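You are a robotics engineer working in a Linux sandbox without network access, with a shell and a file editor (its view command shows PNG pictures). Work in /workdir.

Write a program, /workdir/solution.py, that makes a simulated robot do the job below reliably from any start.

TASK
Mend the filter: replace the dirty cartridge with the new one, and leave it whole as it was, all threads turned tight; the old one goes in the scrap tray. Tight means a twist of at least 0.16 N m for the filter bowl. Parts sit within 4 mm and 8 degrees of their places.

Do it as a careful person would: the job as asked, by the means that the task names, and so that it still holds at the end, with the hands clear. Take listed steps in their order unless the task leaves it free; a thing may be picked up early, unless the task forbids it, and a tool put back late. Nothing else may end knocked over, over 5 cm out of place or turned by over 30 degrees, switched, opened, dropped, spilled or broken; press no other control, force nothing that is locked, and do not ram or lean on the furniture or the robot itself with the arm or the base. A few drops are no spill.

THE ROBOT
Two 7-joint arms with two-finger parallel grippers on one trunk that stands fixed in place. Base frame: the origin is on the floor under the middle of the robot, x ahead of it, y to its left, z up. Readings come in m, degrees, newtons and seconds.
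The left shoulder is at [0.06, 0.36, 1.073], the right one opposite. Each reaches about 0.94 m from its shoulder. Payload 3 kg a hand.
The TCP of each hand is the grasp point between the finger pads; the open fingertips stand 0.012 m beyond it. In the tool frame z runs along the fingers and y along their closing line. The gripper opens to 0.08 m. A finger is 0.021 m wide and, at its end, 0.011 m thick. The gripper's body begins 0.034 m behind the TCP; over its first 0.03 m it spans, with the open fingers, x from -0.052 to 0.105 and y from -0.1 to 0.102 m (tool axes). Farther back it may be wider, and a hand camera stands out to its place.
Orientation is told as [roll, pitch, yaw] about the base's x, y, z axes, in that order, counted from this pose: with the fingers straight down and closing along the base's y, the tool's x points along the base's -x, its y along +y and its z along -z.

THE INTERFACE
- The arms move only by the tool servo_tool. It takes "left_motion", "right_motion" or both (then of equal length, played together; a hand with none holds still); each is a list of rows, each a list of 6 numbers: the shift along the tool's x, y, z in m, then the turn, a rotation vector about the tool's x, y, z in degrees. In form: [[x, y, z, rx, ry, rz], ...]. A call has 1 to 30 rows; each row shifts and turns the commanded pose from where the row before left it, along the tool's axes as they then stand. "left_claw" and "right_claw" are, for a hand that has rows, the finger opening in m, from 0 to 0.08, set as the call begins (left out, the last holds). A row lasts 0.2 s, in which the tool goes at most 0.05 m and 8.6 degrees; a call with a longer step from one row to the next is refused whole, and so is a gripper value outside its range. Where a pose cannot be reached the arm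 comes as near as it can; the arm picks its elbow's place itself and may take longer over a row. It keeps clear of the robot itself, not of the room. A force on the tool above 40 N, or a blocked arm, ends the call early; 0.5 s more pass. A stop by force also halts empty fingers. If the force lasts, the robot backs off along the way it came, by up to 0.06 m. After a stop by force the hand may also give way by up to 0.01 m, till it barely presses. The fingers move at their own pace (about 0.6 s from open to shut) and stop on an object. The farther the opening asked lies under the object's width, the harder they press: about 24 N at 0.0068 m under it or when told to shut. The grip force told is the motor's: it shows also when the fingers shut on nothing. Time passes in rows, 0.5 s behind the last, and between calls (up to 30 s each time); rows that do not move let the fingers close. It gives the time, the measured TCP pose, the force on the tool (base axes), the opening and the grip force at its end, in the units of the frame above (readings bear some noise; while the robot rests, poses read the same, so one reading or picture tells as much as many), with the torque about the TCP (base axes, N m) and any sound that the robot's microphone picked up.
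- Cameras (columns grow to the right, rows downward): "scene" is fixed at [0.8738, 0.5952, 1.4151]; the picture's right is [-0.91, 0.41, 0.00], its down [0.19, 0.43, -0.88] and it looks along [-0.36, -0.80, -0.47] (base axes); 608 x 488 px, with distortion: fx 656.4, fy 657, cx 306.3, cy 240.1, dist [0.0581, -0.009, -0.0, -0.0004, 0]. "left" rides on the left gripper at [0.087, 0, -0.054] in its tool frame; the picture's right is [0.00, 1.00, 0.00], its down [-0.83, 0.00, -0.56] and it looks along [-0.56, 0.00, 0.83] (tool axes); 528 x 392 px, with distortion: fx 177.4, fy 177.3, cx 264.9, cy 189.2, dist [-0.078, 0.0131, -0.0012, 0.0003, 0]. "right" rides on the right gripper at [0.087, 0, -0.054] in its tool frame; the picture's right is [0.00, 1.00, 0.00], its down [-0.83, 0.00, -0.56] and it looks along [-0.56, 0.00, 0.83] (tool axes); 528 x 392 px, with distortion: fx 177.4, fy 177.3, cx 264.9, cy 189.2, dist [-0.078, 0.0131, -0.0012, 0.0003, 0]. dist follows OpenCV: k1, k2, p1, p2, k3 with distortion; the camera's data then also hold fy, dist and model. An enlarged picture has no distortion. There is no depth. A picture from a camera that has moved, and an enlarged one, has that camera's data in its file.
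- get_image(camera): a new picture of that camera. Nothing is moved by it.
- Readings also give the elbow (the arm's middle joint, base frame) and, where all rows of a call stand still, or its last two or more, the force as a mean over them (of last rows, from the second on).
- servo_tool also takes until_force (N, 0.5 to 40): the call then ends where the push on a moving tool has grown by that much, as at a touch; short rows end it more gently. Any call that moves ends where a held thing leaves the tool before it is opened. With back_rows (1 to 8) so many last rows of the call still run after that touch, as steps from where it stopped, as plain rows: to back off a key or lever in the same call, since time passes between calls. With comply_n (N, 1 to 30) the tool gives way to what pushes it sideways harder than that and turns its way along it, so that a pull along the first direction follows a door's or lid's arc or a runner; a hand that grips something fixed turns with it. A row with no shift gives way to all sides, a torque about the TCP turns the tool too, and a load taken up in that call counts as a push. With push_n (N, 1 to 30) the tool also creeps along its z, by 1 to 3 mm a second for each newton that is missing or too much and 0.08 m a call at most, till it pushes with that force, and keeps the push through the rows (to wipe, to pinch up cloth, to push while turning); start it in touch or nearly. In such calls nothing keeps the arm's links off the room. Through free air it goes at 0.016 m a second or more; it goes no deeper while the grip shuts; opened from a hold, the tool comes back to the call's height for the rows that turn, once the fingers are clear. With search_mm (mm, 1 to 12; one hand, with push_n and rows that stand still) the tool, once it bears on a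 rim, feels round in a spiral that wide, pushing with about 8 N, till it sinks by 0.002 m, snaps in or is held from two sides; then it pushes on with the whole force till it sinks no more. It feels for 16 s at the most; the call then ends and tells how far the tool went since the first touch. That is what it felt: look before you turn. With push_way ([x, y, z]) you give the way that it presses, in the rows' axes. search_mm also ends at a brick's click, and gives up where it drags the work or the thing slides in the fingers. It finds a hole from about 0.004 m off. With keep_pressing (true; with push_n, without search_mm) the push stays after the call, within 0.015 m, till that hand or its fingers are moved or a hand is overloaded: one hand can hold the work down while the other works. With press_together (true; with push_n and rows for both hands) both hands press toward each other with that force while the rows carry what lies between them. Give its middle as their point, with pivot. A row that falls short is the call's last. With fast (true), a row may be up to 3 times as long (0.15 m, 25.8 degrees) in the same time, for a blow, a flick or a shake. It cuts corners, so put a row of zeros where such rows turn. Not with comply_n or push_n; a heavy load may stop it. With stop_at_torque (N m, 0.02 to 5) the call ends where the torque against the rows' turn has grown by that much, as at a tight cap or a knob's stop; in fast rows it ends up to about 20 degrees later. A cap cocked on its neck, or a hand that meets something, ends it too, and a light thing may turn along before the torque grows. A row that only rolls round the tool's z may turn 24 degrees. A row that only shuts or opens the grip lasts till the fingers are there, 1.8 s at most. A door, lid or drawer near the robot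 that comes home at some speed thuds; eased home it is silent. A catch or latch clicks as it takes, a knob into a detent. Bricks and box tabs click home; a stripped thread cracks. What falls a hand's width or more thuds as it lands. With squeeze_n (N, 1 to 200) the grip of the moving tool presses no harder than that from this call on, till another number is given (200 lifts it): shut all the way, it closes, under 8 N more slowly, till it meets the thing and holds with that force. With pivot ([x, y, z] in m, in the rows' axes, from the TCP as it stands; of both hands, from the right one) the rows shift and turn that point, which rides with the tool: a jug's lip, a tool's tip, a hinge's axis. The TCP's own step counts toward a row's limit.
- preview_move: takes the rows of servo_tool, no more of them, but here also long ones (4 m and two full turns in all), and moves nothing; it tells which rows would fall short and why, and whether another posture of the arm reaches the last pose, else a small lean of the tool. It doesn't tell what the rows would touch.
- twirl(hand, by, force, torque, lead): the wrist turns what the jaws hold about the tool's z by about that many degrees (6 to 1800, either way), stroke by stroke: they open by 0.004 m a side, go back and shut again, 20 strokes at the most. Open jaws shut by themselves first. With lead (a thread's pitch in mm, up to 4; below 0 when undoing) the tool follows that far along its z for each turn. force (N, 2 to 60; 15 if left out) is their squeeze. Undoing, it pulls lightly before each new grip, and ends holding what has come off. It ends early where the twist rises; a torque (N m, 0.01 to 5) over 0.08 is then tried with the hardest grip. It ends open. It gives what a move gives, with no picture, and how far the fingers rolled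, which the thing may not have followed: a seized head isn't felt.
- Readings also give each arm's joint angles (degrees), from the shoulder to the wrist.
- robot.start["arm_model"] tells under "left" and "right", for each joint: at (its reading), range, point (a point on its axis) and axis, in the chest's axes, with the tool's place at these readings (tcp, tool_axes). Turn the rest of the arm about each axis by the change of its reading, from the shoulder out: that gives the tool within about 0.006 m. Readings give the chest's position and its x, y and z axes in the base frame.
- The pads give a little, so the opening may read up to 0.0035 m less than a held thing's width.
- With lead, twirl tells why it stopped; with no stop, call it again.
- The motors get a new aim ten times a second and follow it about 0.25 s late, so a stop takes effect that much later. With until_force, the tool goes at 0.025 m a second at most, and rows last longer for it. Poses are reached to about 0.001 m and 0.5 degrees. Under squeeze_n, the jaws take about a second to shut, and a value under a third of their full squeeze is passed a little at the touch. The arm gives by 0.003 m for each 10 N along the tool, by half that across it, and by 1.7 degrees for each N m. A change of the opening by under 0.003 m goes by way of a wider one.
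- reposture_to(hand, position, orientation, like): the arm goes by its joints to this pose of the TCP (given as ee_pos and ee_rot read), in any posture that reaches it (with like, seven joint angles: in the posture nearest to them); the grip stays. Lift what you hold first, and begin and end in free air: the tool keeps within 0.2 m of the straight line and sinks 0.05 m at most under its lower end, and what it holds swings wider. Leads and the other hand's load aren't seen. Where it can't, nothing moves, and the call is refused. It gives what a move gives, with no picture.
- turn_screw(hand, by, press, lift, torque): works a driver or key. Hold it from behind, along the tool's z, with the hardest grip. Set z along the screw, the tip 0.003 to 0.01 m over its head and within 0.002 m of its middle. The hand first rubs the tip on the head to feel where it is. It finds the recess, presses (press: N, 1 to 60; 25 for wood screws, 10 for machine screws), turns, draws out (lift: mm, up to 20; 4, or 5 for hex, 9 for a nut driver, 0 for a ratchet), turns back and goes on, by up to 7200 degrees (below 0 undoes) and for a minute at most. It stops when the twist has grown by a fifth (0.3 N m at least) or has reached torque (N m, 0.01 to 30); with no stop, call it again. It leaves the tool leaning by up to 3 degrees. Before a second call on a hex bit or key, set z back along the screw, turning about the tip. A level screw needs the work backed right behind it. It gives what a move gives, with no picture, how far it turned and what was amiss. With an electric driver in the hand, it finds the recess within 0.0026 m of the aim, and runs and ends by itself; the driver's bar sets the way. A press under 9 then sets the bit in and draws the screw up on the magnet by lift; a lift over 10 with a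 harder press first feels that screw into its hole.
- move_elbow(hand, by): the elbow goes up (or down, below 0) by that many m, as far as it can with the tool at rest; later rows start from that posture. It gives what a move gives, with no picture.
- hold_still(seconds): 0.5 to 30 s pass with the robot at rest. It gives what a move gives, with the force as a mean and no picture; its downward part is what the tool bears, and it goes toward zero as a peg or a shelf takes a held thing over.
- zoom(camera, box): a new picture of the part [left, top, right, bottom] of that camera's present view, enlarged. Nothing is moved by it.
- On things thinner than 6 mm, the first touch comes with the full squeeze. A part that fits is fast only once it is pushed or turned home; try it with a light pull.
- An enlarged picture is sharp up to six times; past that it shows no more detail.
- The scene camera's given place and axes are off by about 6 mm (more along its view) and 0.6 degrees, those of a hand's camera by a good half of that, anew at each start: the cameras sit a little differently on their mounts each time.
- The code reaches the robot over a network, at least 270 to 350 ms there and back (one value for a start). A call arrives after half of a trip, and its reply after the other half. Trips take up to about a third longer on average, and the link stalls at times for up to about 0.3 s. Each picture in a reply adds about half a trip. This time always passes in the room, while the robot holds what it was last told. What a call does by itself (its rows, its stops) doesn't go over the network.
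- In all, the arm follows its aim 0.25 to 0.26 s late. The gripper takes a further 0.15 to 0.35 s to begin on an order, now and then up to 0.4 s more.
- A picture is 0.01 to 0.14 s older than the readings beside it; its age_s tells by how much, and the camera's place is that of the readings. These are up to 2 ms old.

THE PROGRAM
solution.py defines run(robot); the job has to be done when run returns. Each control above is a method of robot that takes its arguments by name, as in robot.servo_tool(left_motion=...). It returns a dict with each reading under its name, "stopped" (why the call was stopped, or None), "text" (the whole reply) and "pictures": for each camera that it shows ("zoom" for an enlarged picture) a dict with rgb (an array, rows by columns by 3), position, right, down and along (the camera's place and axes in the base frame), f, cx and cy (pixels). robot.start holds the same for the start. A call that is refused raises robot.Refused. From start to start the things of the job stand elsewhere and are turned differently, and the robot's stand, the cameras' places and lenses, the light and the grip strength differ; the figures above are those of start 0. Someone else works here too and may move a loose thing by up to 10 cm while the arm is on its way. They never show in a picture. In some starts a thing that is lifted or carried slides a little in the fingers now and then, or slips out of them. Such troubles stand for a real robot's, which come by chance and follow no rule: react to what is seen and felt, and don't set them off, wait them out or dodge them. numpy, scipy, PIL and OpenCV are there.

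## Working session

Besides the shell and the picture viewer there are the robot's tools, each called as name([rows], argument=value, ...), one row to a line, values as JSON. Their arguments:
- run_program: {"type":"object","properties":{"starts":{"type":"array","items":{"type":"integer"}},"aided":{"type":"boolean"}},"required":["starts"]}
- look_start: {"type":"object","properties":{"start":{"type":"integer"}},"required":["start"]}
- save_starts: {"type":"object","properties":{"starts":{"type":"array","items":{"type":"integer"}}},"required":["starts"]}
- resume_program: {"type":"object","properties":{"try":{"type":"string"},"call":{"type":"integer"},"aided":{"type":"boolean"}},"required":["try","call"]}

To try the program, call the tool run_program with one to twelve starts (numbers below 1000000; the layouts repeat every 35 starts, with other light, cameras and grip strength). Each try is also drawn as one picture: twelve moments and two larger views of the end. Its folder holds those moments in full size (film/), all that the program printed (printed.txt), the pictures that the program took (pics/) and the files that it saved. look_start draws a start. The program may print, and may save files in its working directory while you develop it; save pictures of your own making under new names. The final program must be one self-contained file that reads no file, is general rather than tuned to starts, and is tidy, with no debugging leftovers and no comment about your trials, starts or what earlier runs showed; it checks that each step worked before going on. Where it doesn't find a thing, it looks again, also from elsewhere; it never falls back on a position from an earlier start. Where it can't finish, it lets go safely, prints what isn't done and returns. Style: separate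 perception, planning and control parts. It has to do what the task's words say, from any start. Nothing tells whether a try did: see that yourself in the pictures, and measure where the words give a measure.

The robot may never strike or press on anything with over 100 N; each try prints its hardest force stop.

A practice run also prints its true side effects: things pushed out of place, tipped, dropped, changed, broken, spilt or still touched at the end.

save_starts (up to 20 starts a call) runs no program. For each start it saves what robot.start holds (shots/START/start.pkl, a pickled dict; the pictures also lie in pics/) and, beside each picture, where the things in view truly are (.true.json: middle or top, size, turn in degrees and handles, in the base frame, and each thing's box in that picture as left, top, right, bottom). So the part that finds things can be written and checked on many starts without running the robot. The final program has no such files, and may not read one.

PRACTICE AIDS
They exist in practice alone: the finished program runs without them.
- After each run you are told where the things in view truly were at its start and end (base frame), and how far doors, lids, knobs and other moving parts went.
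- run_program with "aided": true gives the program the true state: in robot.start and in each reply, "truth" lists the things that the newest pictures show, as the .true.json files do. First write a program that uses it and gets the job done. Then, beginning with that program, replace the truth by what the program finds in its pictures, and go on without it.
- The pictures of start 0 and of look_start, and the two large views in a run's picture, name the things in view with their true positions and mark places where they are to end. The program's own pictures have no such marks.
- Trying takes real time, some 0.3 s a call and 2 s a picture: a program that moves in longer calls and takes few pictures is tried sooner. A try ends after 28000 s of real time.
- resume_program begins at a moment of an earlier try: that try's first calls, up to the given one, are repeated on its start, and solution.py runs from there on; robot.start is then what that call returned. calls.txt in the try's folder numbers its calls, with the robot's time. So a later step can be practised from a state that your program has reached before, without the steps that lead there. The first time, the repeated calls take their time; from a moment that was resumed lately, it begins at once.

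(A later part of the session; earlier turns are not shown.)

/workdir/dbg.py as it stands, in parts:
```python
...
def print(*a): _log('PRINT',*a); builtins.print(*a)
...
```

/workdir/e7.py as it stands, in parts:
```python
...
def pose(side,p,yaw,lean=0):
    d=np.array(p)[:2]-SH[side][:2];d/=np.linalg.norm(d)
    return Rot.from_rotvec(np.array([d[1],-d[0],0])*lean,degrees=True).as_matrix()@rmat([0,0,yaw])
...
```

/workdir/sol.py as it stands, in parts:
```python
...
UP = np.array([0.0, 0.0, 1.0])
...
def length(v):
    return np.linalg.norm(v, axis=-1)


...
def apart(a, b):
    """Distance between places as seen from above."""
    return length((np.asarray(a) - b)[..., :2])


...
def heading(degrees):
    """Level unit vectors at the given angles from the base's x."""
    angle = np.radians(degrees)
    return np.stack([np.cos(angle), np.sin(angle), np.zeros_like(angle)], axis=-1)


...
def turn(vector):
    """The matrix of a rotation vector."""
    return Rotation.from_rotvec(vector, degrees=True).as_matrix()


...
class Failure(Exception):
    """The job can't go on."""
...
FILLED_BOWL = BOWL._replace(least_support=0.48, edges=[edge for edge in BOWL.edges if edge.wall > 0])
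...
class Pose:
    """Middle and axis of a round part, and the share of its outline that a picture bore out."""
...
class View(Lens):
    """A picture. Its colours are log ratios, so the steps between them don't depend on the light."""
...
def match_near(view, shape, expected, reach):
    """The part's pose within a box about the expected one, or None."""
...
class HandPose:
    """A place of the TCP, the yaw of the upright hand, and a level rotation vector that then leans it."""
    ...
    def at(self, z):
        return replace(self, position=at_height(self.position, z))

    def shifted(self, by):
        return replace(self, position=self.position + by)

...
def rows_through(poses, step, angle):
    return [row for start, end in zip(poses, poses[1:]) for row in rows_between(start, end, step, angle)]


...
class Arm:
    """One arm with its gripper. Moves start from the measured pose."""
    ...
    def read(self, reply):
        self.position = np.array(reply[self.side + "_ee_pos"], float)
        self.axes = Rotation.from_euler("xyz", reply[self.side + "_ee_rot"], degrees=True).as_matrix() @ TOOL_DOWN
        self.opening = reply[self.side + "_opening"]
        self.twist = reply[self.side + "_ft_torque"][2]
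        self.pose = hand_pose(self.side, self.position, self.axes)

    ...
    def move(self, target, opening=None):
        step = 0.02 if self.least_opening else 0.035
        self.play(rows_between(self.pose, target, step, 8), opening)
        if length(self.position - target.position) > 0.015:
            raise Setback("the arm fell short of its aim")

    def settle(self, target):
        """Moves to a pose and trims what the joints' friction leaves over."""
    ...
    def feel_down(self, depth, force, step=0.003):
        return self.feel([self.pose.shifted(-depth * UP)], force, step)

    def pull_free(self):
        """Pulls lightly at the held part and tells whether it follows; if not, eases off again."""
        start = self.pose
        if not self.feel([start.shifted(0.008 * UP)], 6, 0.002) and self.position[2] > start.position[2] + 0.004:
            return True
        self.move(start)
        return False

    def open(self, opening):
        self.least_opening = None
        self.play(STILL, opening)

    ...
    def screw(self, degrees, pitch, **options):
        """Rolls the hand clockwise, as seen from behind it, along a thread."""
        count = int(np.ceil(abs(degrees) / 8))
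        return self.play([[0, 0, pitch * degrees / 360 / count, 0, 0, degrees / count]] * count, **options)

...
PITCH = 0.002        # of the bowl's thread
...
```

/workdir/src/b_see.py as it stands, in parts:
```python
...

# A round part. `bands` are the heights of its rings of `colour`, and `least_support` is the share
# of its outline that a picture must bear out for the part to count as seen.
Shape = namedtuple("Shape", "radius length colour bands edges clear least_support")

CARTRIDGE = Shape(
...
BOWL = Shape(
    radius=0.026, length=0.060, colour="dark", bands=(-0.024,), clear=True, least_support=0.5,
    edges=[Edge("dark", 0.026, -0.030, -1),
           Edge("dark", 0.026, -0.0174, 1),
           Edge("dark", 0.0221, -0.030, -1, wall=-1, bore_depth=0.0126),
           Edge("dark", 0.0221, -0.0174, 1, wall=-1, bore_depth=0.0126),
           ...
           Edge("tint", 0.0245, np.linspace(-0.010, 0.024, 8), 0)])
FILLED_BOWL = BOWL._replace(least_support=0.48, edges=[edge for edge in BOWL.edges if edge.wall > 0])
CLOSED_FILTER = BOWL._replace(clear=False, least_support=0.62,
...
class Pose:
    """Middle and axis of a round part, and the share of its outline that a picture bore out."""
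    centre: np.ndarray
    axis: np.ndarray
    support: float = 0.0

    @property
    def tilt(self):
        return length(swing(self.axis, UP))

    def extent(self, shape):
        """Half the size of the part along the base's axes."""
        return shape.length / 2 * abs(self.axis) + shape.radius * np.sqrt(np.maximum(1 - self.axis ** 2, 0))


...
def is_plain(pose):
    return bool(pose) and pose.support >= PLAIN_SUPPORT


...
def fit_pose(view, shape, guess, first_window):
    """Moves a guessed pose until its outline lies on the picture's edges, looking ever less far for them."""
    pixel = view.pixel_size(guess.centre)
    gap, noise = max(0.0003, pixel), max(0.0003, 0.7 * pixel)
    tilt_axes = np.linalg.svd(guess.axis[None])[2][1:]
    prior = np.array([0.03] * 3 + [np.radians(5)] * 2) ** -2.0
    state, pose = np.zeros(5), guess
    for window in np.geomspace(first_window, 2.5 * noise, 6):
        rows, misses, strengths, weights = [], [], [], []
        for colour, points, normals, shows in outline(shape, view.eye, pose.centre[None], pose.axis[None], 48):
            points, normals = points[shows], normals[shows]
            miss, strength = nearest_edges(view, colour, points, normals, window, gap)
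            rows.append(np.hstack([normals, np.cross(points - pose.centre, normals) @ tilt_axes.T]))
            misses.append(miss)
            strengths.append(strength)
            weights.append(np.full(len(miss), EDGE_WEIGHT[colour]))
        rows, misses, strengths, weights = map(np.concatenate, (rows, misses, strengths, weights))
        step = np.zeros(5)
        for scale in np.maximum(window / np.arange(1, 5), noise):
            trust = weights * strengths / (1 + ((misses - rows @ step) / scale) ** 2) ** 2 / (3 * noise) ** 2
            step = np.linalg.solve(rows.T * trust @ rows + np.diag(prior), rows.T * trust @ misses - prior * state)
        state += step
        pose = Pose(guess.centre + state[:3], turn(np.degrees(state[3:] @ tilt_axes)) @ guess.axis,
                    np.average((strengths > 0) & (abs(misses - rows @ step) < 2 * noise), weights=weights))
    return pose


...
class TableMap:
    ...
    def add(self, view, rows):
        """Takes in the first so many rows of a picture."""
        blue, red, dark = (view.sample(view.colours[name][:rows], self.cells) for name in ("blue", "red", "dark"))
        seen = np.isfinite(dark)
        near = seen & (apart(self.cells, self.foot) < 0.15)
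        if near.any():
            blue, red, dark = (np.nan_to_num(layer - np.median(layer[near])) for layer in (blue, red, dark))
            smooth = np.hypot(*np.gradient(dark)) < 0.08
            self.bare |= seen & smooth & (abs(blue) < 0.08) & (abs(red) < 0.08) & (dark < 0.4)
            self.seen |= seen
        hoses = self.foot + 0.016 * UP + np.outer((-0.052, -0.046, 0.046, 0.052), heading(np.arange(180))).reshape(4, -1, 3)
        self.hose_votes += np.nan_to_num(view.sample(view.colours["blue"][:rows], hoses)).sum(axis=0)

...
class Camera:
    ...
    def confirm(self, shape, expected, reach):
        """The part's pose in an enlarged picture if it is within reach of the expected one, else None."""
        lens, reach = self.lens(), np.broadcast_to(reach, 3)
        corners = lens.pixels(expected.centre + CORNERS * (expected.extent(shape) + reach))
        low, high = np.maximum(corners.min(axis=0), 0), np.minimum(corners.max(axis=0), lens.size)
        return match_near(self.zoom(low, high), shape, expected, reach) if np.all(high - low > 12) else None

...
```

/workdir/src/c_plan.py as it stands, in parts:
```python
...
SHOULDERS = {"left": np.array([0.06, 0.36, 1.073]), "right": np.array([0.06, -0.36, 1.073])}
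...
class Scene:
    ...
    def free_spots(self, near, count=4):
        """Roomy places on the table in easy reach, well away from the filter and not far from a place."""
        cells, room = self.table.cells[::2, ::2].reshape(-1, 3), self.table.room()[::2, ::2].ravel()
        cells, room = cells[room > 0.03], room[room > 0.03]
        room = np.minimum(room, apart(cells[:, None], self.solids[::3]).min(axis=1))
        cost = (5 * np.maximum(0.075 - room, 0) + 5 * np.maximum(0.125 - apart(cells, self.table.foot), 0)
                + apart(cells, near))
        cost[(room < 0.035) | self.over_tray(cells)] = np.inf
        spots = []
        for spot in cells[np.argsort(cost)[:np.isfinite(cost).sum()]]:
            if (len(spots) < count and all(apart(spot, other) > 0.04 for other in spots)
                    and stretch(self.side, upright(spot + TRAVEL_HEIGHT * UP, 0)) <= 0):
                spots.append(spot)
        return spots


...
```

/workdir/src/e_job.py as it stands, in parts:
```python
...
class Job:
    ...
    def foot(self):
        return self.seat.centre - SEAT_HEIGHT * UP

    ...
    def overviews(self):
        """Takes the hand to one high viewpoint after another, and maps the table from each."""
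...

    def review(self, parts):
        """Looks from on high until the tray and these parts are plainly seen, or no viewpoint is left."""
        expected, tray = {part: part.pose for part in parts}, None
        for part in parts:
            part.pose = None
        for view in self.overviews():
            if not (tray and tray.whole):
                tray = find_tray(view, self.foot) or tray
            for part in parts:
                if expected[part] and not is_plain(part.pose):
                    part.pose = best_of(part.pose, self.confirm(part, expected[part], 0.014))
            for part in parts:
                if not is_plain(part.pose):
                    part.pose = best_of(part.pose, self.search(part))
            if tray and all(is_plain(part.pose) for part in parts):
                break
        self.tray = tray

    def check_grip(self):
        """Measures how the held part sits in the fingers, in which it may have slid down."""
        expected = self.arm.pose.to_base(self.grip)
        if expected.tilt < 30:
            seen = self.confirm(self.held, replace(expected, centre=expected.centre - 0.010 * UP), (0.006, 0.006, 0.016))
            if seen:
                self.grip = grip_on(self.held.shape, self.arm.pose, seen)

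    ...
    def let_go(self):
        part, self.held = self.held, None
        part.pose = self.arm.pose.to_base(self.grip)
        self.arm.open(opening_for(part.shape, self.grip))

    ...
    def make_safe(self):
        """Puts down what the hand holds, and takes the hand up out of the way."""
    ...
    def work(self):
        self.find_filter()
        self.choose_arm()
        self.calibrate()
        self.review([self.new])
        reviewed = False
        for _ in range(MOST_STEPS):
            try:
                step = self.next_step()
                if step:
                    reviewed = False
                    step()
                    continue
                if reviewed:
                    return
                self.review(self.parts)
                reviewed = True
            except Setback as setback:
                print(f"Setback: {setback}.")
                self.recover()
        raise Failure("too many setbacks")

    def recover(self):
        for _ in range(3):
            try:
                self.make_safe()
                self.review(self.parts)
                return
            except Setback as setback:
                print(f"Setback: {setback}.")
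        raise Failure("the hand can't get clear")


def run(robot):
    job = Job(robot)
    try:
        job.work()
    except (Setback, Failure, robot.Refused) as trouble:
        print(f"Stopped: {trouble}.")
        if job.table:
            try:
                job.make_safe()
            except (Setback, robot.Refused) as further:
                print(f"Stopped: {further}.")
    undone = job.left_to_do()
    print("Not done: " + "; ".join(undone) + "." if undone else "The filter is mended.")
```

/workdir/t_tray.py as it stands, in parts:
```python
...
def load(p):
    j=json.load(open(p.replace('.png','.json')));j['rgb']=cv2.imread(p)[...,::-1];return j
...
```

```bash
cd /workdir && sed -n '125,136p' runs/014_start33/calls.txt; grep -n "\[13[0-3] " runs/014_start33/log.txt | cut -c1-250
cat > solution.py <<'E'
import numpy as np, sys
sys.path.insert(0,'/workdir')
E
cat sol.py > solution.py; cat >> solution.py <<'E'

def run(robot):
    side='right' if robot.start['right_opening']<0.06 else 'left'
    arm=Arm(robot,side);rng=np.random.default_rng(0)
    home=arm.pose;print(side,home.position,home.lean)
    def bowl(r): return [(t['centre'],t.get('tilt')) for t in r.get('truth',[]) if t['name']=='filter bowl']
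    for i in range(14):
        off=rng.uniform(0,0.0016)*heading(np.array(rng.uniform(0,360)));lean=rng.uniform(0,1.5)*heading(np.array(rng.uniform(0,360)))
        h=HandPose(home.position+off,home.yaw,home.lean+lean);arm.settle(h)
        rows=rows_through([arm.pose,arm.pose.shifted(-0.026*UP)],0.002,8)
        r=robot.servo_tool(**{side+'_motion':rows},until_force=5);arm.read(r)
        print(i,(off*1000).round(1),lean.round(1),r['stopped'] and r['stopped'][11:75],r[side+'_ft_force'],r[side+'_ft_torque'],((arm.position-home.position)*1000).round(1))
        for k in range(3):
            try:
                if k: arm.screw(-25,PITCH,stop_at_torque=0.5)
                if arm.pull_free(): break
            except Setback as s: print(s)
        else:
            print('stuck');return
        print('   free after',k)
        arm.move(arm.pose.at(home.position[2]))
E
```

```text
125 227.6 s servo_tool
126 228.6 s servo_tool
127 228.9 s zoom
128 230.7 s zoom
129 233.5 s servo_tool
130 234.5 s servo_tool
131 234.8 s zoom
132 238.7 s servo_tool
133 239.1 s zoom
134 242.1 s servo_tool
135 243.3 s servo_tool
136 243.7 s zoom
90:[130 234]    settle H([789.9 -64.9 935.7] yaw 130 lean [ 0.3 -0.1]) -> None  H([789.7 -64.6 935.7] yaw 130 lean [ 0.4 -0.2]) op 0.0487
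91:[131 234]    match_near View BOWL P([789.4 -64.4 920.9] tilt 0.2 hd -140 s 0.74) [0.006 0.006 0.016] -> None filter[790 -64 930]t0y-90 dirty [645 -36 876]t0y-95 cartri[790 -65 910]t0y-144 
92:[132 239]    feel -0.0260 5 -> True  H([790.  -65.2 920.4] yaw 130 lean [ 0.3 -0. ]) op 0.0487
93:[133 239]    match_near View BOWL P([789.7 -65.  905.6] tilt 0.0 hd 42 s 0.74) [0.006 0.006 0.016] -> None filter[790 -65 914]t0y-90 dirty [645 -36 876]t0y-95 cartri[790 -65 910]t0y-144 
94:[133 239]    lower_onto_filter  -> 0.0047  
```

resume_program(try="014_start33", call=131, aided=true)

```text
start 33: the program ran to its end; ended at 280 s after 31 calls; force stops 0; side effects: vf bowl is still touched; picture: runs/018_start33/film.png
truly, at the start (base frame, m): cartridge middle [0.768, -0.156, 0.872], turned -144.0 degrees; filter bowl middle [0.79, -0.065, 0.91], turned -90.0 degrees; dirty cartridge middle [0.79, -0.065, 0.91], turned -90.0 degrees; scrap top [0.645, -0.037, 0.854], turned -164.0 degrees; blue t-shirt middle [0.682, 0.219, 0.876]; scrap tray middle [0.645, -0.037, 0.861], turned -164.0 degrees
truly, at the end (base frame, m): cartridge middle [0.791, -0.065, 0.91], turned -144.0 degrees; filter bowl middle [0.79, -0.065, 0.914], turned -96.0 degrees; dirty cartridge middle [0.841, 0.02, 0.865], turned 141.0 degrees; scrap top [0.645, -0.037, 0.854], turned -164.0 degrees; scrap tray middle [0.645, -0.037, 0.861], turned -164.0 degrees; blue t-shirt middle [0.682, 0.219, 0.876]
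right [ 0.7906 -0.0637  0.927 ] [ 0.48751388 -0.11103494  0.        ]
0 [-0.1  1.   0. ] [0.1 0.  0. ] row 9 (right hand): the force on the tool changed by as much as  [-0.3, 0.6, -0.4] [-0.02, 0.0, -0.01] [ -0.7   1.7 -11. ]
   free after 0
1 [ 1.1 -0.7  0. ] [-0.1 -0.9  0. ] row 10 (right hand): the force on the tool changed by as much as [-0.4, -1.4, 1.8] [-0.02, 0.07, 0.03] [  1.   -1.2 -13.1]
   free after 0
2 [ 0.8 -0.3  0. ] [1.2 0.  0. ] row 9 (right hand): the force on the tool changed by as much as  [-0.7, -1.5, -0.4] [-0.04, -0.01, -0.01] [  0.4  -1.5 -12.3]
   free after 0
3 [1.3 0.3 0. ] [0.5 1.  0. ] row 10 (right hand): the force on the tool changed by as much as [0.0, -3.6, 1.0] [-0.09, -0.01, 0.06] [  2.1  -1.  -12.6]
   free after 0
4 [-1.3 -0.4  0. ] [-0.4  0.2  0. ] row 10 (right hand): the force on the tool changed by as much as [-2.9, -3.0, 0.7] [-0.02, -0.05, 0.01] [ -0.6  -1.  -15.5]
stuck
```

```bash
cd /workdir && cat fs.py; cat fr.py | head -40; cat > t_full.py <<'E'
import pickle,glob,numpy as np,sys
sys.path.insert(0,'.')
import sol
from sol import *
on=[];off=[]
for f in sorted(glob.glob('runs/01[5-6]*/fits.pkl')):
    for d in pickle.load(open(f,'rb')):
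        if d['shape']!='FULL':continue
        t=d['truth'].get('filter bowl');tc=np.array(t['centre'])
        v=View(d['pic'],d['eye'])
        r=match_near(v,FILLED_BOWL._replace(least_support=0),Pose(*d['expected']),d['reach'])
        if r is None: continue
        e=length(r.centre-tc)
        (on if e<0.006 else off).append((round(r.support,2),f[5:16],d['call'],round(e*1000),round(length(d['eye']-tc),2)))
print(sorted(on)[:25],len(on),np.percentile([o[0] for o in on],[10,25,50,75]));print(sorted(off)[::-1])
E
python t_full.py
```

```text
import pickle,sys,glob
from sol import *
def truth_of(e):
    T=e['truth'];c=e['result'][0] if e['result'] else e['expected'][0]
    names=['filter bowl'] if e['shape']!='CART' else ['dirty cartridge','cartridge']
    t=min((T[n] for n in names if n in T),key=lambda t:length(np.array(t['centre'])-c))
    return t
def context(e):
    t=truth_of(e);c=np.array(t['centre']);f=FOOT
    r=np.broadcast_to(e['reach'],3)
    d=length(e['eye']-c)
    k=e['shape']
    if r[2]==0.016 and r[0]==0.006: k+=' held'+(' over' if apart(c,f)<0.02 else '')+(' low' if apart(c,f)<0.02 and c[2]<0.95 else '')
    elif apart(c,f)<0.01: k+=' seated'
    else: k+=' table'
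    if 'held' not in k: k+=' far' if d>0.21 else ' near' if d>0.12 else ' low'
    return k
if __name__=='__main__':
    S={}
    for d in sorted(glob.glob(sys.argv[1])):
        D=pickle.load(open(d+'/fits.pkl','rb'));FOOT=np.array(D[0]['truth']['filter bowl']['centre'])
        for e in D:
            if e['call']<21: continue
            t=truth_of(e)
            if length(np.array(t['centre'])-e['expected'][0])>0.022: continue
            r=e['result']
            S.setdefault(context(e),[]).append((r[2],apart(r[0],t['centre'])*1000,(r[0][2]-t['centre'][2])*1000,d[5:],e['call']) if r else (0,0,0,d[5:],e['call']))
    for k in sorted(S):
        a=np.array([x[:3] for x in S[k]]);ok=a[:,0]>0
        print(f"{k:22s} n {len(a):3d} miss {(~ok).sum():2d} sup min/10%/med {a[ok,0].min():.2f} {np.percentile(a[ok,0],10):.2f} {np.median(a[ok,0]):.2f} xy med/max {np.median(a[ok,1]):.1f} {a[ok,1].max():.1f} z mean/max {a[ok,2].mean():.1f} {abs(a[ok,2]).max():.1f}",[x[3:] for x in S[k] if x[0]==0 or x[1]>3][:6])
# refit stored pictures with the present perception
import pickle,sys,glob,time
from multiprocessing import Pool
import fs,sol
from fs import *
from fv import mkview,SH
def job(d):
    out=[]
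    D=pickle.load(open(d+'/fits.pkl','rb'));fs.FOOT=F=np.array(D[0]['truth']['filter bowl']['centre'])
    for e in D:
        if e['call']<21 or ('start4' in d and '014' in d and e['call']>125): continue
        t=truth_of(e)
        if length(np.array(t['centre'])-e['expected'][0])>0.022: continue
        k=context(e)
        if not any(w in k for w in sys.argv[2:]): continue
        sh=SH.get(e['shape'],BOWL)
        if sh is BOWL and ('over low' in k or 'seated' in k): sh=FILLED_BOWL
        r=match_near(mkview(e),sh._replace(least_support=0.3) if sh is not CARTRIDGE else sh,Pose(*e['expected']),np.broadcast_to(e['reach'],3))
        out.append((k,(r.support,apart(r.centre,t['centre'])*1000,(r.centre[2]-t['centre'][2])*1000,d[5:],e['call']) if r else (0,0,0,d[5:],e['call'])))
    return out
if __name__=='__main__':
    S={};t0=time.time()
    with Pool(2) as P:
        for o in P.map(job,sorted(glob.glob(sys.argv[1]))):
            for k,x in o:S.setdefault(k,[]).append(x)
    for k in sorted(S):
        a=np.array([x[:3] for x in S[k]]);ok=a[:,0]>0
        print(f"{k:20s} n {len(a):3d} miss {(~ok).sum():2d} sup min/10%/med {a[ok,0].min():.2f} {np.percentile(a[ok,0],10):.2f} {np.median(a[ok,0]):.2f} xy med/max {np.median(a[ok,1]):.1f} {a[ok,1].max():.1f} z mean/max {a[ok,2].mean():.1f} {abs(a[ok,2]).max():.1f}",' '.join(f'{x[3]}:{x[4]}' for x in S[k] if x[0]==0 or x[1]>2.5 or abs(x[2])>2.5)[:120])
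    print(time.time()-t0)
[(np.float64(0.42), '016_start28', 261, 6, np.float64(0.22)), (np.float64(0.44), '016_start28', 260, 3, np.float64(0.22)), (np.float64(0.56), '015_start0/', 165, 1, np.float64(0.1)), (np.float64(0.56), '015_start1/', 154, 1, np.float64(0.1)), (np.float64(0.61), '015_start2/', 163, 1, np.float64(0.1)), (np.float64(0.64), '015_start1/', 156, 0, np.float64(0.1)), (np.float64(0.64), '015_start3/', 148, 1, np.float64(0.1)), (np.float64(0.64), '016_start28', 219, 3, np.float64(0.27)), (np.float64(0.65), '015_start15', 137, 1, np.float64(0.11)), (np.float64(0.65), '015_start4/', 162, 1, np.float64(0.11)), (np.float64(0.65), '016_start17', 196, 1, np.float64(0.1)), (np.float64(0.65), '016_start28', 210, 1, np.float64(0.1)), (np.float64(0.66), '016_start28', 225, 2, np.float64(0.27)), (np.float64(0.67), '015_start15', 135, 1, np.float64(0.11)), (np.float64(0.67), '015_start2/', 161, 1, np.float64(0.1)), (np.float64(0.67), '015_start4/', 165, 1, np.float64(0.15)), (np.float64(0.67), '015_start8/', 158, 1, np.float64(0.1)), (np.float64(0.67), '016_start28', 224, 2, np.float64(0.27)), (np.float64(0.67), '016_start28', 245, 2, np.float64(0.22)), (np.float64(0.68), '015_start0/', 168, 1, np.float64(0.14)), (np.float64(0.68), '015_start4/', 160, 1, np.float64(0.1)), (np.float64(0.7), '015_start15', 140, 2, np.float64(0.15)), (np.float64(0.7), '015_start3/', 146, 1, np.float64(0.1)), (np.float64(0.7), '016_start28', 266, 2, np.float64(0.21)), (np.float64(0.7), '016_start28', 269, 2, np.float64(0.21))] 49 [0.634 0.66  0.7   0.77 ]
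[(np.float64(0.58), '016_start28', 283, 29, np.float64(0.21)), (np.float64(0.56), '016_start28', 241, 11, np.float64(0.27)), (np.float64(0.53), '016_start28', 280, 25, np.float64(0.21)), (np.float64(0.53), '016_start28', 240, 11, np.float64(0.27)), (np.float64(0.5), '016_start28', 281, 21, np.float64(0.21)), (np.float64(0.44), '016_start28', 255, 9, np.float64(0.22)), (np.float64(0.41), '016_start17', 137, 175, np.float64(0.29)), (np.float64(0.38), '016_start28', 257, 10, np.float64(0.22)), (np.float64(0.29), '016_start28', 285, 37, np.float64(0.21))]
```

```bash
cd /workdir && python - <<'E'
import re
def sub(f,a,b,n=1):
    s=open(f).read();assert s.count(a)==n,(f,a,s.count(a));open(f,'w').write(s.replace(a,b))
B='src/b_see.py';C='src/c_plan.py';J='src/e_job.py'
sub(B,'''# A round part. `bands` are the heights of its rings of `colour`, and `least_support` is the share
# of its outline that a picture must bear out for the part to count as seen.
Shape = namedtuple("Shape", "radius length colour bands edges clear least_support")
''','''# A round part. `bands` are the heights of its rings of `colour`. Its support is how much of its outline
# a picture bears out, as a share of the `distinct` part of it; from `least_support` on, it counts as seen.
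Shape = namedtuple("Shape", "radius length colour bands edges clear least_support distinct", defaults=(1.0,))
''')
sub(B,'''FILLED_BOWL = BOWL._replace(least_support=0.48, edges=[edge for edge in BOWL.edges if edge.wall > 0])''',
'''FILLED_BOWL = BOWL._replace(least_support=0.57, distinct=0.85, edges=[edge for edge in BOWL.edges if edge.wall > 0])''')
sub(B,'''    """Middle and axis of a round part, and the share of its outline that a picture bore out."""''','''    """Middle and axis of a round part, and its support in the picture that showed it."""''')
sub(B,'''        pose = Pose(guess.centre + state[:3], turn(np.degrees(state[3:] @ tilt_axes)) @ guess.axis,
                    np.average((strengths > 0) & (abs(misses - rows @ step) < 2 * noise), weights=weights))
''','''        borne_out = np.average((strengths > 0) & (abs(misses - rows @ step) < 2 * noise), weights=weights)
        pose = Pose(guess.centre + state[:3], turn(np.degrees(state[3:] @ tilt_axes)) @ guess.axis,
                    borne_out / shape.distinct)
''')
sub(B,'''        hoses = self.foot + 0.016 * UP + np.outer((-0.052, -0.046, 0.046, 0.052), heading(np.arange(180))).reshape(4, -1, 3)
''','''        hoses = self.foot + 0.016 * UP + np.multiply.outer((-0.052, -0.046, 0.046, 0.052), heading(np.arange(180)))
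''')
sub(C,'''                + apart(cells, near))
''','''                + 2 * np.maximum(apart(cells, SHOULDERS[self.side]) - 0.68, 0) + apart(cells, near))
''')
sub(J,'''    def review(self, parts):
        """Looks from on high until the tray and these parts are plainly seen, or no viewpoint is left."""''','''    def review(self, parts, least_views=1):
        """Looks from on high until the tray and these parts are plainly seen, or no viewpoint is left."""''')
sub(J,'''        for view in self.overviews():
''','''        for views, view in enumerate(self.overviews(), 1):
''')
sub(J,'''            if tray and all(is_plain(part.pose) for part in parts):
''','''            if views >= least_views and tray and all(is_plain(part.pose) for part in parts):
''')
sub(J,'''        self.review([self.new])
        reviewed''','''        self.review([self.new], least_views=3)
        reviewed''')
sub(J,'''            seen = self.confirm(self.held, replace(expected, centre=expected.centre - 0.010 * UP), (0.006, 0.006, 0.016))
''','''            slid = replace(expected, centre=expected.centre - 0.010 * UP)
            seen = self.confirm(self.held, slid, (0.006, 0.006, 0.016))
''')
sub(J,'''        raise Failure("the hand can't get clear")
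''','''        raise Failure("the hand can't get clear")

    def give_up(self):
        """Leaves what the hand holds on a free spot, or failing that on whatever is under it."""
        try:
            self.make_safe()
        except Setback:
            if self.held and self.arm.least_opening:
                self.arm.feel_down(self.arm.position[2] - self.foot[2], force=4)
                self.let_go()
            self.make_safe()
''')
sub(J,'''                job.make_safe()
''','''                job.give_up()
''')
E
sed -i 's/SALT=1/SALT=2/' cfg.py; ./mk.sh dbg.py cfg.py drop.py; awk 'length>120' sol.py
```

```text
(no output)
```

run_program(starts=[6,7,9,10,11,12,13,14,18,19], aided=true)

```text
start 6: the program ran to its end; ended at 490 s after 242 calls; force stops 0; side effects: none; picture: runs/019_start6/film.png
truly, at the start (base frame, m): cartridge middle [0.564, 0.05, 0.872], turned 164.0 degrees; filter bowl middle [0.74, -0.015, 0.91], turned -90.0 degrees; dirty cartridge middle [0.74, -0.015, 0.91], turned -90.0 degrees; scrap top [0.595, -0.063, 0.854], turned -89.0 degrees; scrap tray middle [0.595, -0.063, 0.861], turned -89.0 degrees; blue t-shirt middle [0.632, 0.269, 0.876]
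truly, at the end (base frame, m): 
Setback: dropped on purpose.
The filter is mended.

start 7: the program ran to its end; ended at 1125 s after 651 calls; force stops 0; side effects: none; picture: runs/019_start7/film.png
truly, at the start (base frame, m): cartridge middle [0.71, 0.018, 0.872], turned 112.0 degrees; filter bowl middle [0.69, -0.115, 0.91], turned -90.0 degrees; dirty cartridge middle [0.69, -0.115, 0.91], turned -90.0 degrees; scrap top [0.549, -0.114, 0.854], turned -34.0 degrees; blue t-shirt middle [0.582, 0.169, 0.876]; scrap tray middle [0.549, -0.114, 0.861], turned -34.0 degrees; cup pallet middle [0.8, 0.345, 0.875], turned -90.0 degrees
truly, at the end (base frame, m): cartridge middle [0.69, -0.116, 0.91], turned 113.0 degrees; filter bowl middle [0.578, -0.001, 0.88], turned 150.0 degrees; dirty cartridge middle [0.547, -0.115, 0.876], turned -106.0 degrees; scrap top [0.549, -0.114, 0.854], turned -34.0 degrees; scrap tray middle [0.549, -0.114, 0.861], turned -34.0 degrees; blue t-shirt middle [0.582, 0.169, 0.876]; cup pallet middle [0.8, 0.345, 0.875], turned -90.0 degrees
Setback: dropped on purpose.
Stopped: too many setbacks.
Not done: bowl on and tight.

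start 9: the program ran to its end; ended at 468 s after 216 calls; force stops 0; side effects: none; picture: runs/019_start9/film.png
truly, at the start (base frame, m): cartridge middle [0.744, 0.107, 0.872], turned 22.0 degrees; filter bowl middle [0.69, -0.015, 0.91], turned -90.0 degrees; dirty cartridge middle [0.69, -0.015, 0.91], turned -90.0 degrees; scrap top [0.535, -0.01, 0.854], turned -75.0 degrees; blue t-shirt middle [0.582, 0.269, 0.876]; scrap tray middle [0.535, -0.01, 0.861], turned -75.0 degrees; cup pallet middle [0.8, 0.445, 0.875], turned -90.0 degrees
truly, at the end (base frame, m): cartridge middle [0.69, -0.016, 0.91], turned 22.0 degrees; filter bowl middle [0.69, -0.015, 0.91], turned -34.0 degrees; dirty cartridge middle [0.534, -0.009, 0.876], turned -4.0 degrees; scrap top [0.535, -0.01, 0.854], turned -76.0 degrees; scrap tray middle [0.535, -0.01, 0.861], turned -76.0 degrees; blue t-shirt middle [0.582, 0.269, 0.876]
Setback: dropped on purpose.
The filter is mended.

start 10: the program ran to its end; ended at 190 s after 84 calls; force stops 0; side effects: none; picture: runs/019_start10/film.png
truly, at the start (base frame, m): cartridge middle [0.692, -0.023, 0.872], turned -111.0 degrees; filter bowl middle [0.69, -0.115, 0.91], turned -90.0 degrees; dirty cartridge middle [0.69, -0.115, 0.91], turned -90.0 degrees; scrap top [0.53, -0.125, 0.854], turned 16.0 degrees; blue t-shirt middle [0.582, 0.169, 0.876]; scrap tray middle [0.53, -0.125, 0.861], turned 16.0 degrees; cup pallet middle [0.8, 0.345, 0.875], turned -90.0 degrees
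truly, at the end (base frame, m): cartridge middle [0.692, -0.023, 0.872], turned -111.0 degrees; filter bowl middle [0.69, -0.115, 0.914], turned -74.0 degrees; dirty cartridge middle [0.69, -0.115, 0.91], turned -90.0 degrees; scrap top [0.53, -0.125, 0.854], turned 16.0 degrees; scrap tray middle [0.53, -0.125, 0.861], turned 16.0 degrees; blue t-shirt middle [0.582, 0.169, 0.876]
Setback: dropped on purpose.
Stopped: the bowl is seized.
Not done: dirty cartridge into the scrap tray; new cartridge into the filter; bowl on and tight.

start 11: the program ran to its end; ended at 490 s after 245 calls; force stops 0; side effects: none; picture: runs/019_start11/film.png
truly, at the start (base frame, m): cartridge middle [0.55, 0.12, 0.872], turned -161.0 degrees; filter bowl middle [0.69, 0.035, 0.91], turned -90.0 degrees; dirty cartridge middle [0.69, 0.035, 0.91], turned -90.0 degrees; scrap top [0.532, -0.021, 0.854], turned 70.0 degrees; blue t-shirt middle [0.583, 0.319, 0.876]; scrap tray middle [0.532, -0.021, 0.861], turned 70.0 degrees
truly, at the end (base frame, m): cartridge middle [0.691, 0.034, 0.91], turned 14.0 degrees; filter bowl middle [0.69, 0.035, 0.91], turned -37.0 degrees; dirty cartridge middle [0.533, -0.02, 0.876], turned -106.0 degrees; scrap top [0.532, -0.021, 0.854], turned 70.0 degrees; scrap tray middle [0.532, -0.021, 0.861], turned 70.0 degrees; blue t-shirt middle [0.583, 0.319, 0.876]
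Setback: dropped on purpose.
The filter is mended.

start 12: the program ran to its end; ended at 492 s after 235 calls; force stops 0; side effects: none; picture: runs/019_start12/film.png
truly, at the start (base frame, m): cartridge middle [0.761, 0.141, 0.872], turned -180.0 degrees; filter bowl middle [0.69, 0.035, 0.91], turned -90.0 degrees; dirty cartridge middle [0.69, 0.035, 0.91], turned -90.0 degrees; scrap top [0.526, 0.065, 0.854], turned -73.0 degrees; blue t-shirt middle [0.583, 0.319, 0.876]; cup pallet middle [0.8, 0.495, 0.875], turned -90.0 degrees; scrap tray middle [0.526, 0.065, 0.861], turned -73.0 degrees
truly, at the end (base frame, m): cartridge middle [0.69, 0.034, 0.91], turned 180.0 degrees; filter bowl middle [0.69, 0.035, 0.91], turned 120.0 degrees; dirty cartridge middle [0.524, 0.065, 0.876], turned 150.0 degrees; scrap top [0.526, 0.065, 0.854], turned -73.0 degrees; scrap tray middle [0.526, 0.065, 0.861], turned -73.0 degrees; blue t-shirt middle [0.583, 0.319, 0.876]
Setback: dropped on purpose.
Setback: the bowl is no longer where it was.
The filter is mended.

start 13: the program ran to its end; ended at 4017 s after 1331 calls; force stops 0; side effects: vf bowl on the floor; picture: runs/019_start13/film.png
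truly, at the start (base frame, m): cartridge middle [0.578, -0.105, 0.872], turned 150.0 degrees; filter bowl middle [0.64, -0.015, 0.91], turned -90.0 degrees; dirty cartridge middle [0.64, -0.015, 0.91], turned -90.0 degrees; scrap top [0.52, 0.06, 0.854], turned -13.0 degrees; blue t-shirt middle [0.532, 0.269, 0.876]; scrap tray middle [0.52, 0.06, 0.861], turned -13.0 degrees; cup pallet middle [0.75, 0.445, 0.875], turned -90.0 degrees
truly, at the end (base frame, m): cartridge middle [0.639, -0.016, 0.91], turned 150.0 degrees; filter bowl middle [0.452, 0.017, 0.03], turned -28.0 degrees; dirty cartridge middle [0.518, 0.057, 0.876], turned -44.0 degrees; scrap top [0.52, 0.06, 0.854], turned -13.0 degrees; scrap tray middle [0.52, 0.06, 0.861], turned -13.0 degrees; blue t-shirt middle [0.532, 0.269, 0.876]
Setback: dropped on purpose.
Setback: no pose of the hand fits there.
Setback: no pose of the hand fits there.
Setback: the bowl is no longer where it was.
Setback: the bowl is no longer where it was.
Setback: the bowl is no longer where it was.
Setback: no pose of the hand fits there.
Setback: no pose of the hand fits there.
Setback: no pose of the hand fits there.
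Setback: no pose of the hand fits there.
Setback: no pose of the hand fits there.
Setback: no pose of the hand fits there.
Setback: no pose of the hand fits there.
Setback: no pose of the hand fits there.
Setback: no pose of the hand fits there.
Setback: no pose of the hand fits there.
Setback: no pose of the hand fits there.
Setback: no pose of the hand fits there.
Setback: no pose of the hand fits there.
Setback: no pose of the hand fits there.
Setback: no pose of the hand fits there.
Setback: no pose of the hand fits there.
Setback: the bowl is no longer where it was.
Setback: the bowl is no longer where it was.
Setback: the bowl is no longer where it was.
Setback: the bowl is no longer where it was.
Setback: no pose of the hand fits there.
Stopped: too many setbacks.
Not done: bowl on and tight.

start 14: the program ran to its end; ended at 539 s after 255 calls; force stops 0; side effects: none; picture: runs/019_start14/film.png
truly, at the start (base frame, m): cartridge middle [0.673, 0.092, 0.872], turned -53.0 degrees; filter bowl middle [0.64, -0.015, 0.91], turned -90.0 degrees; dirty cartridge middle [0.64, -0.015, 0.91], turned -90.0 degrees; scrap top [0.512, 0.046, 0.854], turned -93.0 degrees; blue t-shirt middle [0.532, 0.269, 0.876]; scrap tray middle [0.512, 0.046, 0.861], turned -93.0 degrees; cup pallet middle [0.75, 0.445, 0.875], turned -90.0 degrees
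truly, at the end (base frame, m): cartridge middle [0.639, -0.015, 0.91], turned -103.0 degrees; filter bowl middle [0.64, -0.015, 0.91], turned -78.0 degrees; dirty cartridge middle [0.509, 0.045, 0.876], turned -90.0 degrees; scrap top [0.512, 0.046, 0.854], turned -93.0 degrees; scrap tray middle [0.512, 0.046, 0.861], turned -93.0 degrees; blue t-shirt middle [0.532, 0.269, 0.876]
Setback: the new cartridge is no longer where it was.
Setback: dropped on purpose.
The filter is mended.

start 18: the program ran to its end; ended at 417 s after 208 calls; force stops 0; side effects: none; picture: runs/019_start18/film.png
truly, at the start (base frame, m): cartridge middle [0.648, -0.167, 0.872], turned -112.0 degrees; filter bowl middle [0.74, -0.065, 0.91], turned -90.0 degrees; dirty cartridge middle [0.74, -0.065, 0.91], turned -90.0 degrees; scrap top [0.611, -0.044, 0.854], turned 103.0 degrees; blue t-shirt middle [0.632, 0.219, 0.876]; scrap tray middle [0.611, -0.044, 0.861], turned 103.0 degrees; cup pallet middle [0.85, 0.395, 0.875], turned -90.0 degrees
truly, at the end (base frame, m): cartridge middle [0.741, -0.065, 0.91], turned -112.0 degrees; filter bowl middle [0.74, -0.065, 0.91], turned -154.0 degrees; dirty cartridge middle [0.608, -0.044, 0.876], turned -60.0 degrees; scrap top [0.611, -0.044, 0.854], turned 103.0 degrees; scrap tray middle [0.611, -0.044, 0.861], turned 103.0 degrees; blue t-shirt middle [0.632, 0.219, 0.876]
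Setback: dropped on purpose.
The filter is mended.

start 19: the program ran to its end; ended at 234 s after 117 calls; force stops 0; side effects: none; picture: runs/019_start19/film.png
truly, at the start (base frame, m): cartridge middle [0.711, 0.089, 0.872], turned -59.0 degrees; filter bowl middle [0.69, -0.015, 0.91], turned -90.0 degrees; dirty cartridge middle [0.69, -0.015, 0.91], turned -90.0 degrees; scrap top [0.542, 0.02, 0.854], turned -19.0 degrees; blue t-shirt middle [0.582, 0.269, 0.876]; scrap tray middle [0.542, 0.02, 0.861], turned -19.0 degrees; cup pallet middle [0.8, 0.445, 0.875], turned -90.0 degrees
truly, at the end (base frame, m): cartridge middle [0.622, -0.013, 0.872], turned -150.0 degrees; filter bowl middle [0.554, -0.111, 0.88], turned -86.0 degrees; dirty cartridge middle [0.538, 0.016, 0.876], turned -150.0 degrees; scrap top [0.542, 0.02, 0.854], turned -19.0 degrees; scrap tray middle [0.542, 0.02, 0.861], turned -19.0 degrees; blue t-shirt middle [0.582, 0.269, 0.876]
Setback: dropped on purpose.
Setback: the arm fell short of its aim.
Setback: the arm fell short of its aim.
Setback: the arm fell short of its aim.
Stopped: the hand can't get clear.
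Stopped: the arm fell short of its aim.
Not done: new cartridge into the filter; bowl on and tight.
```

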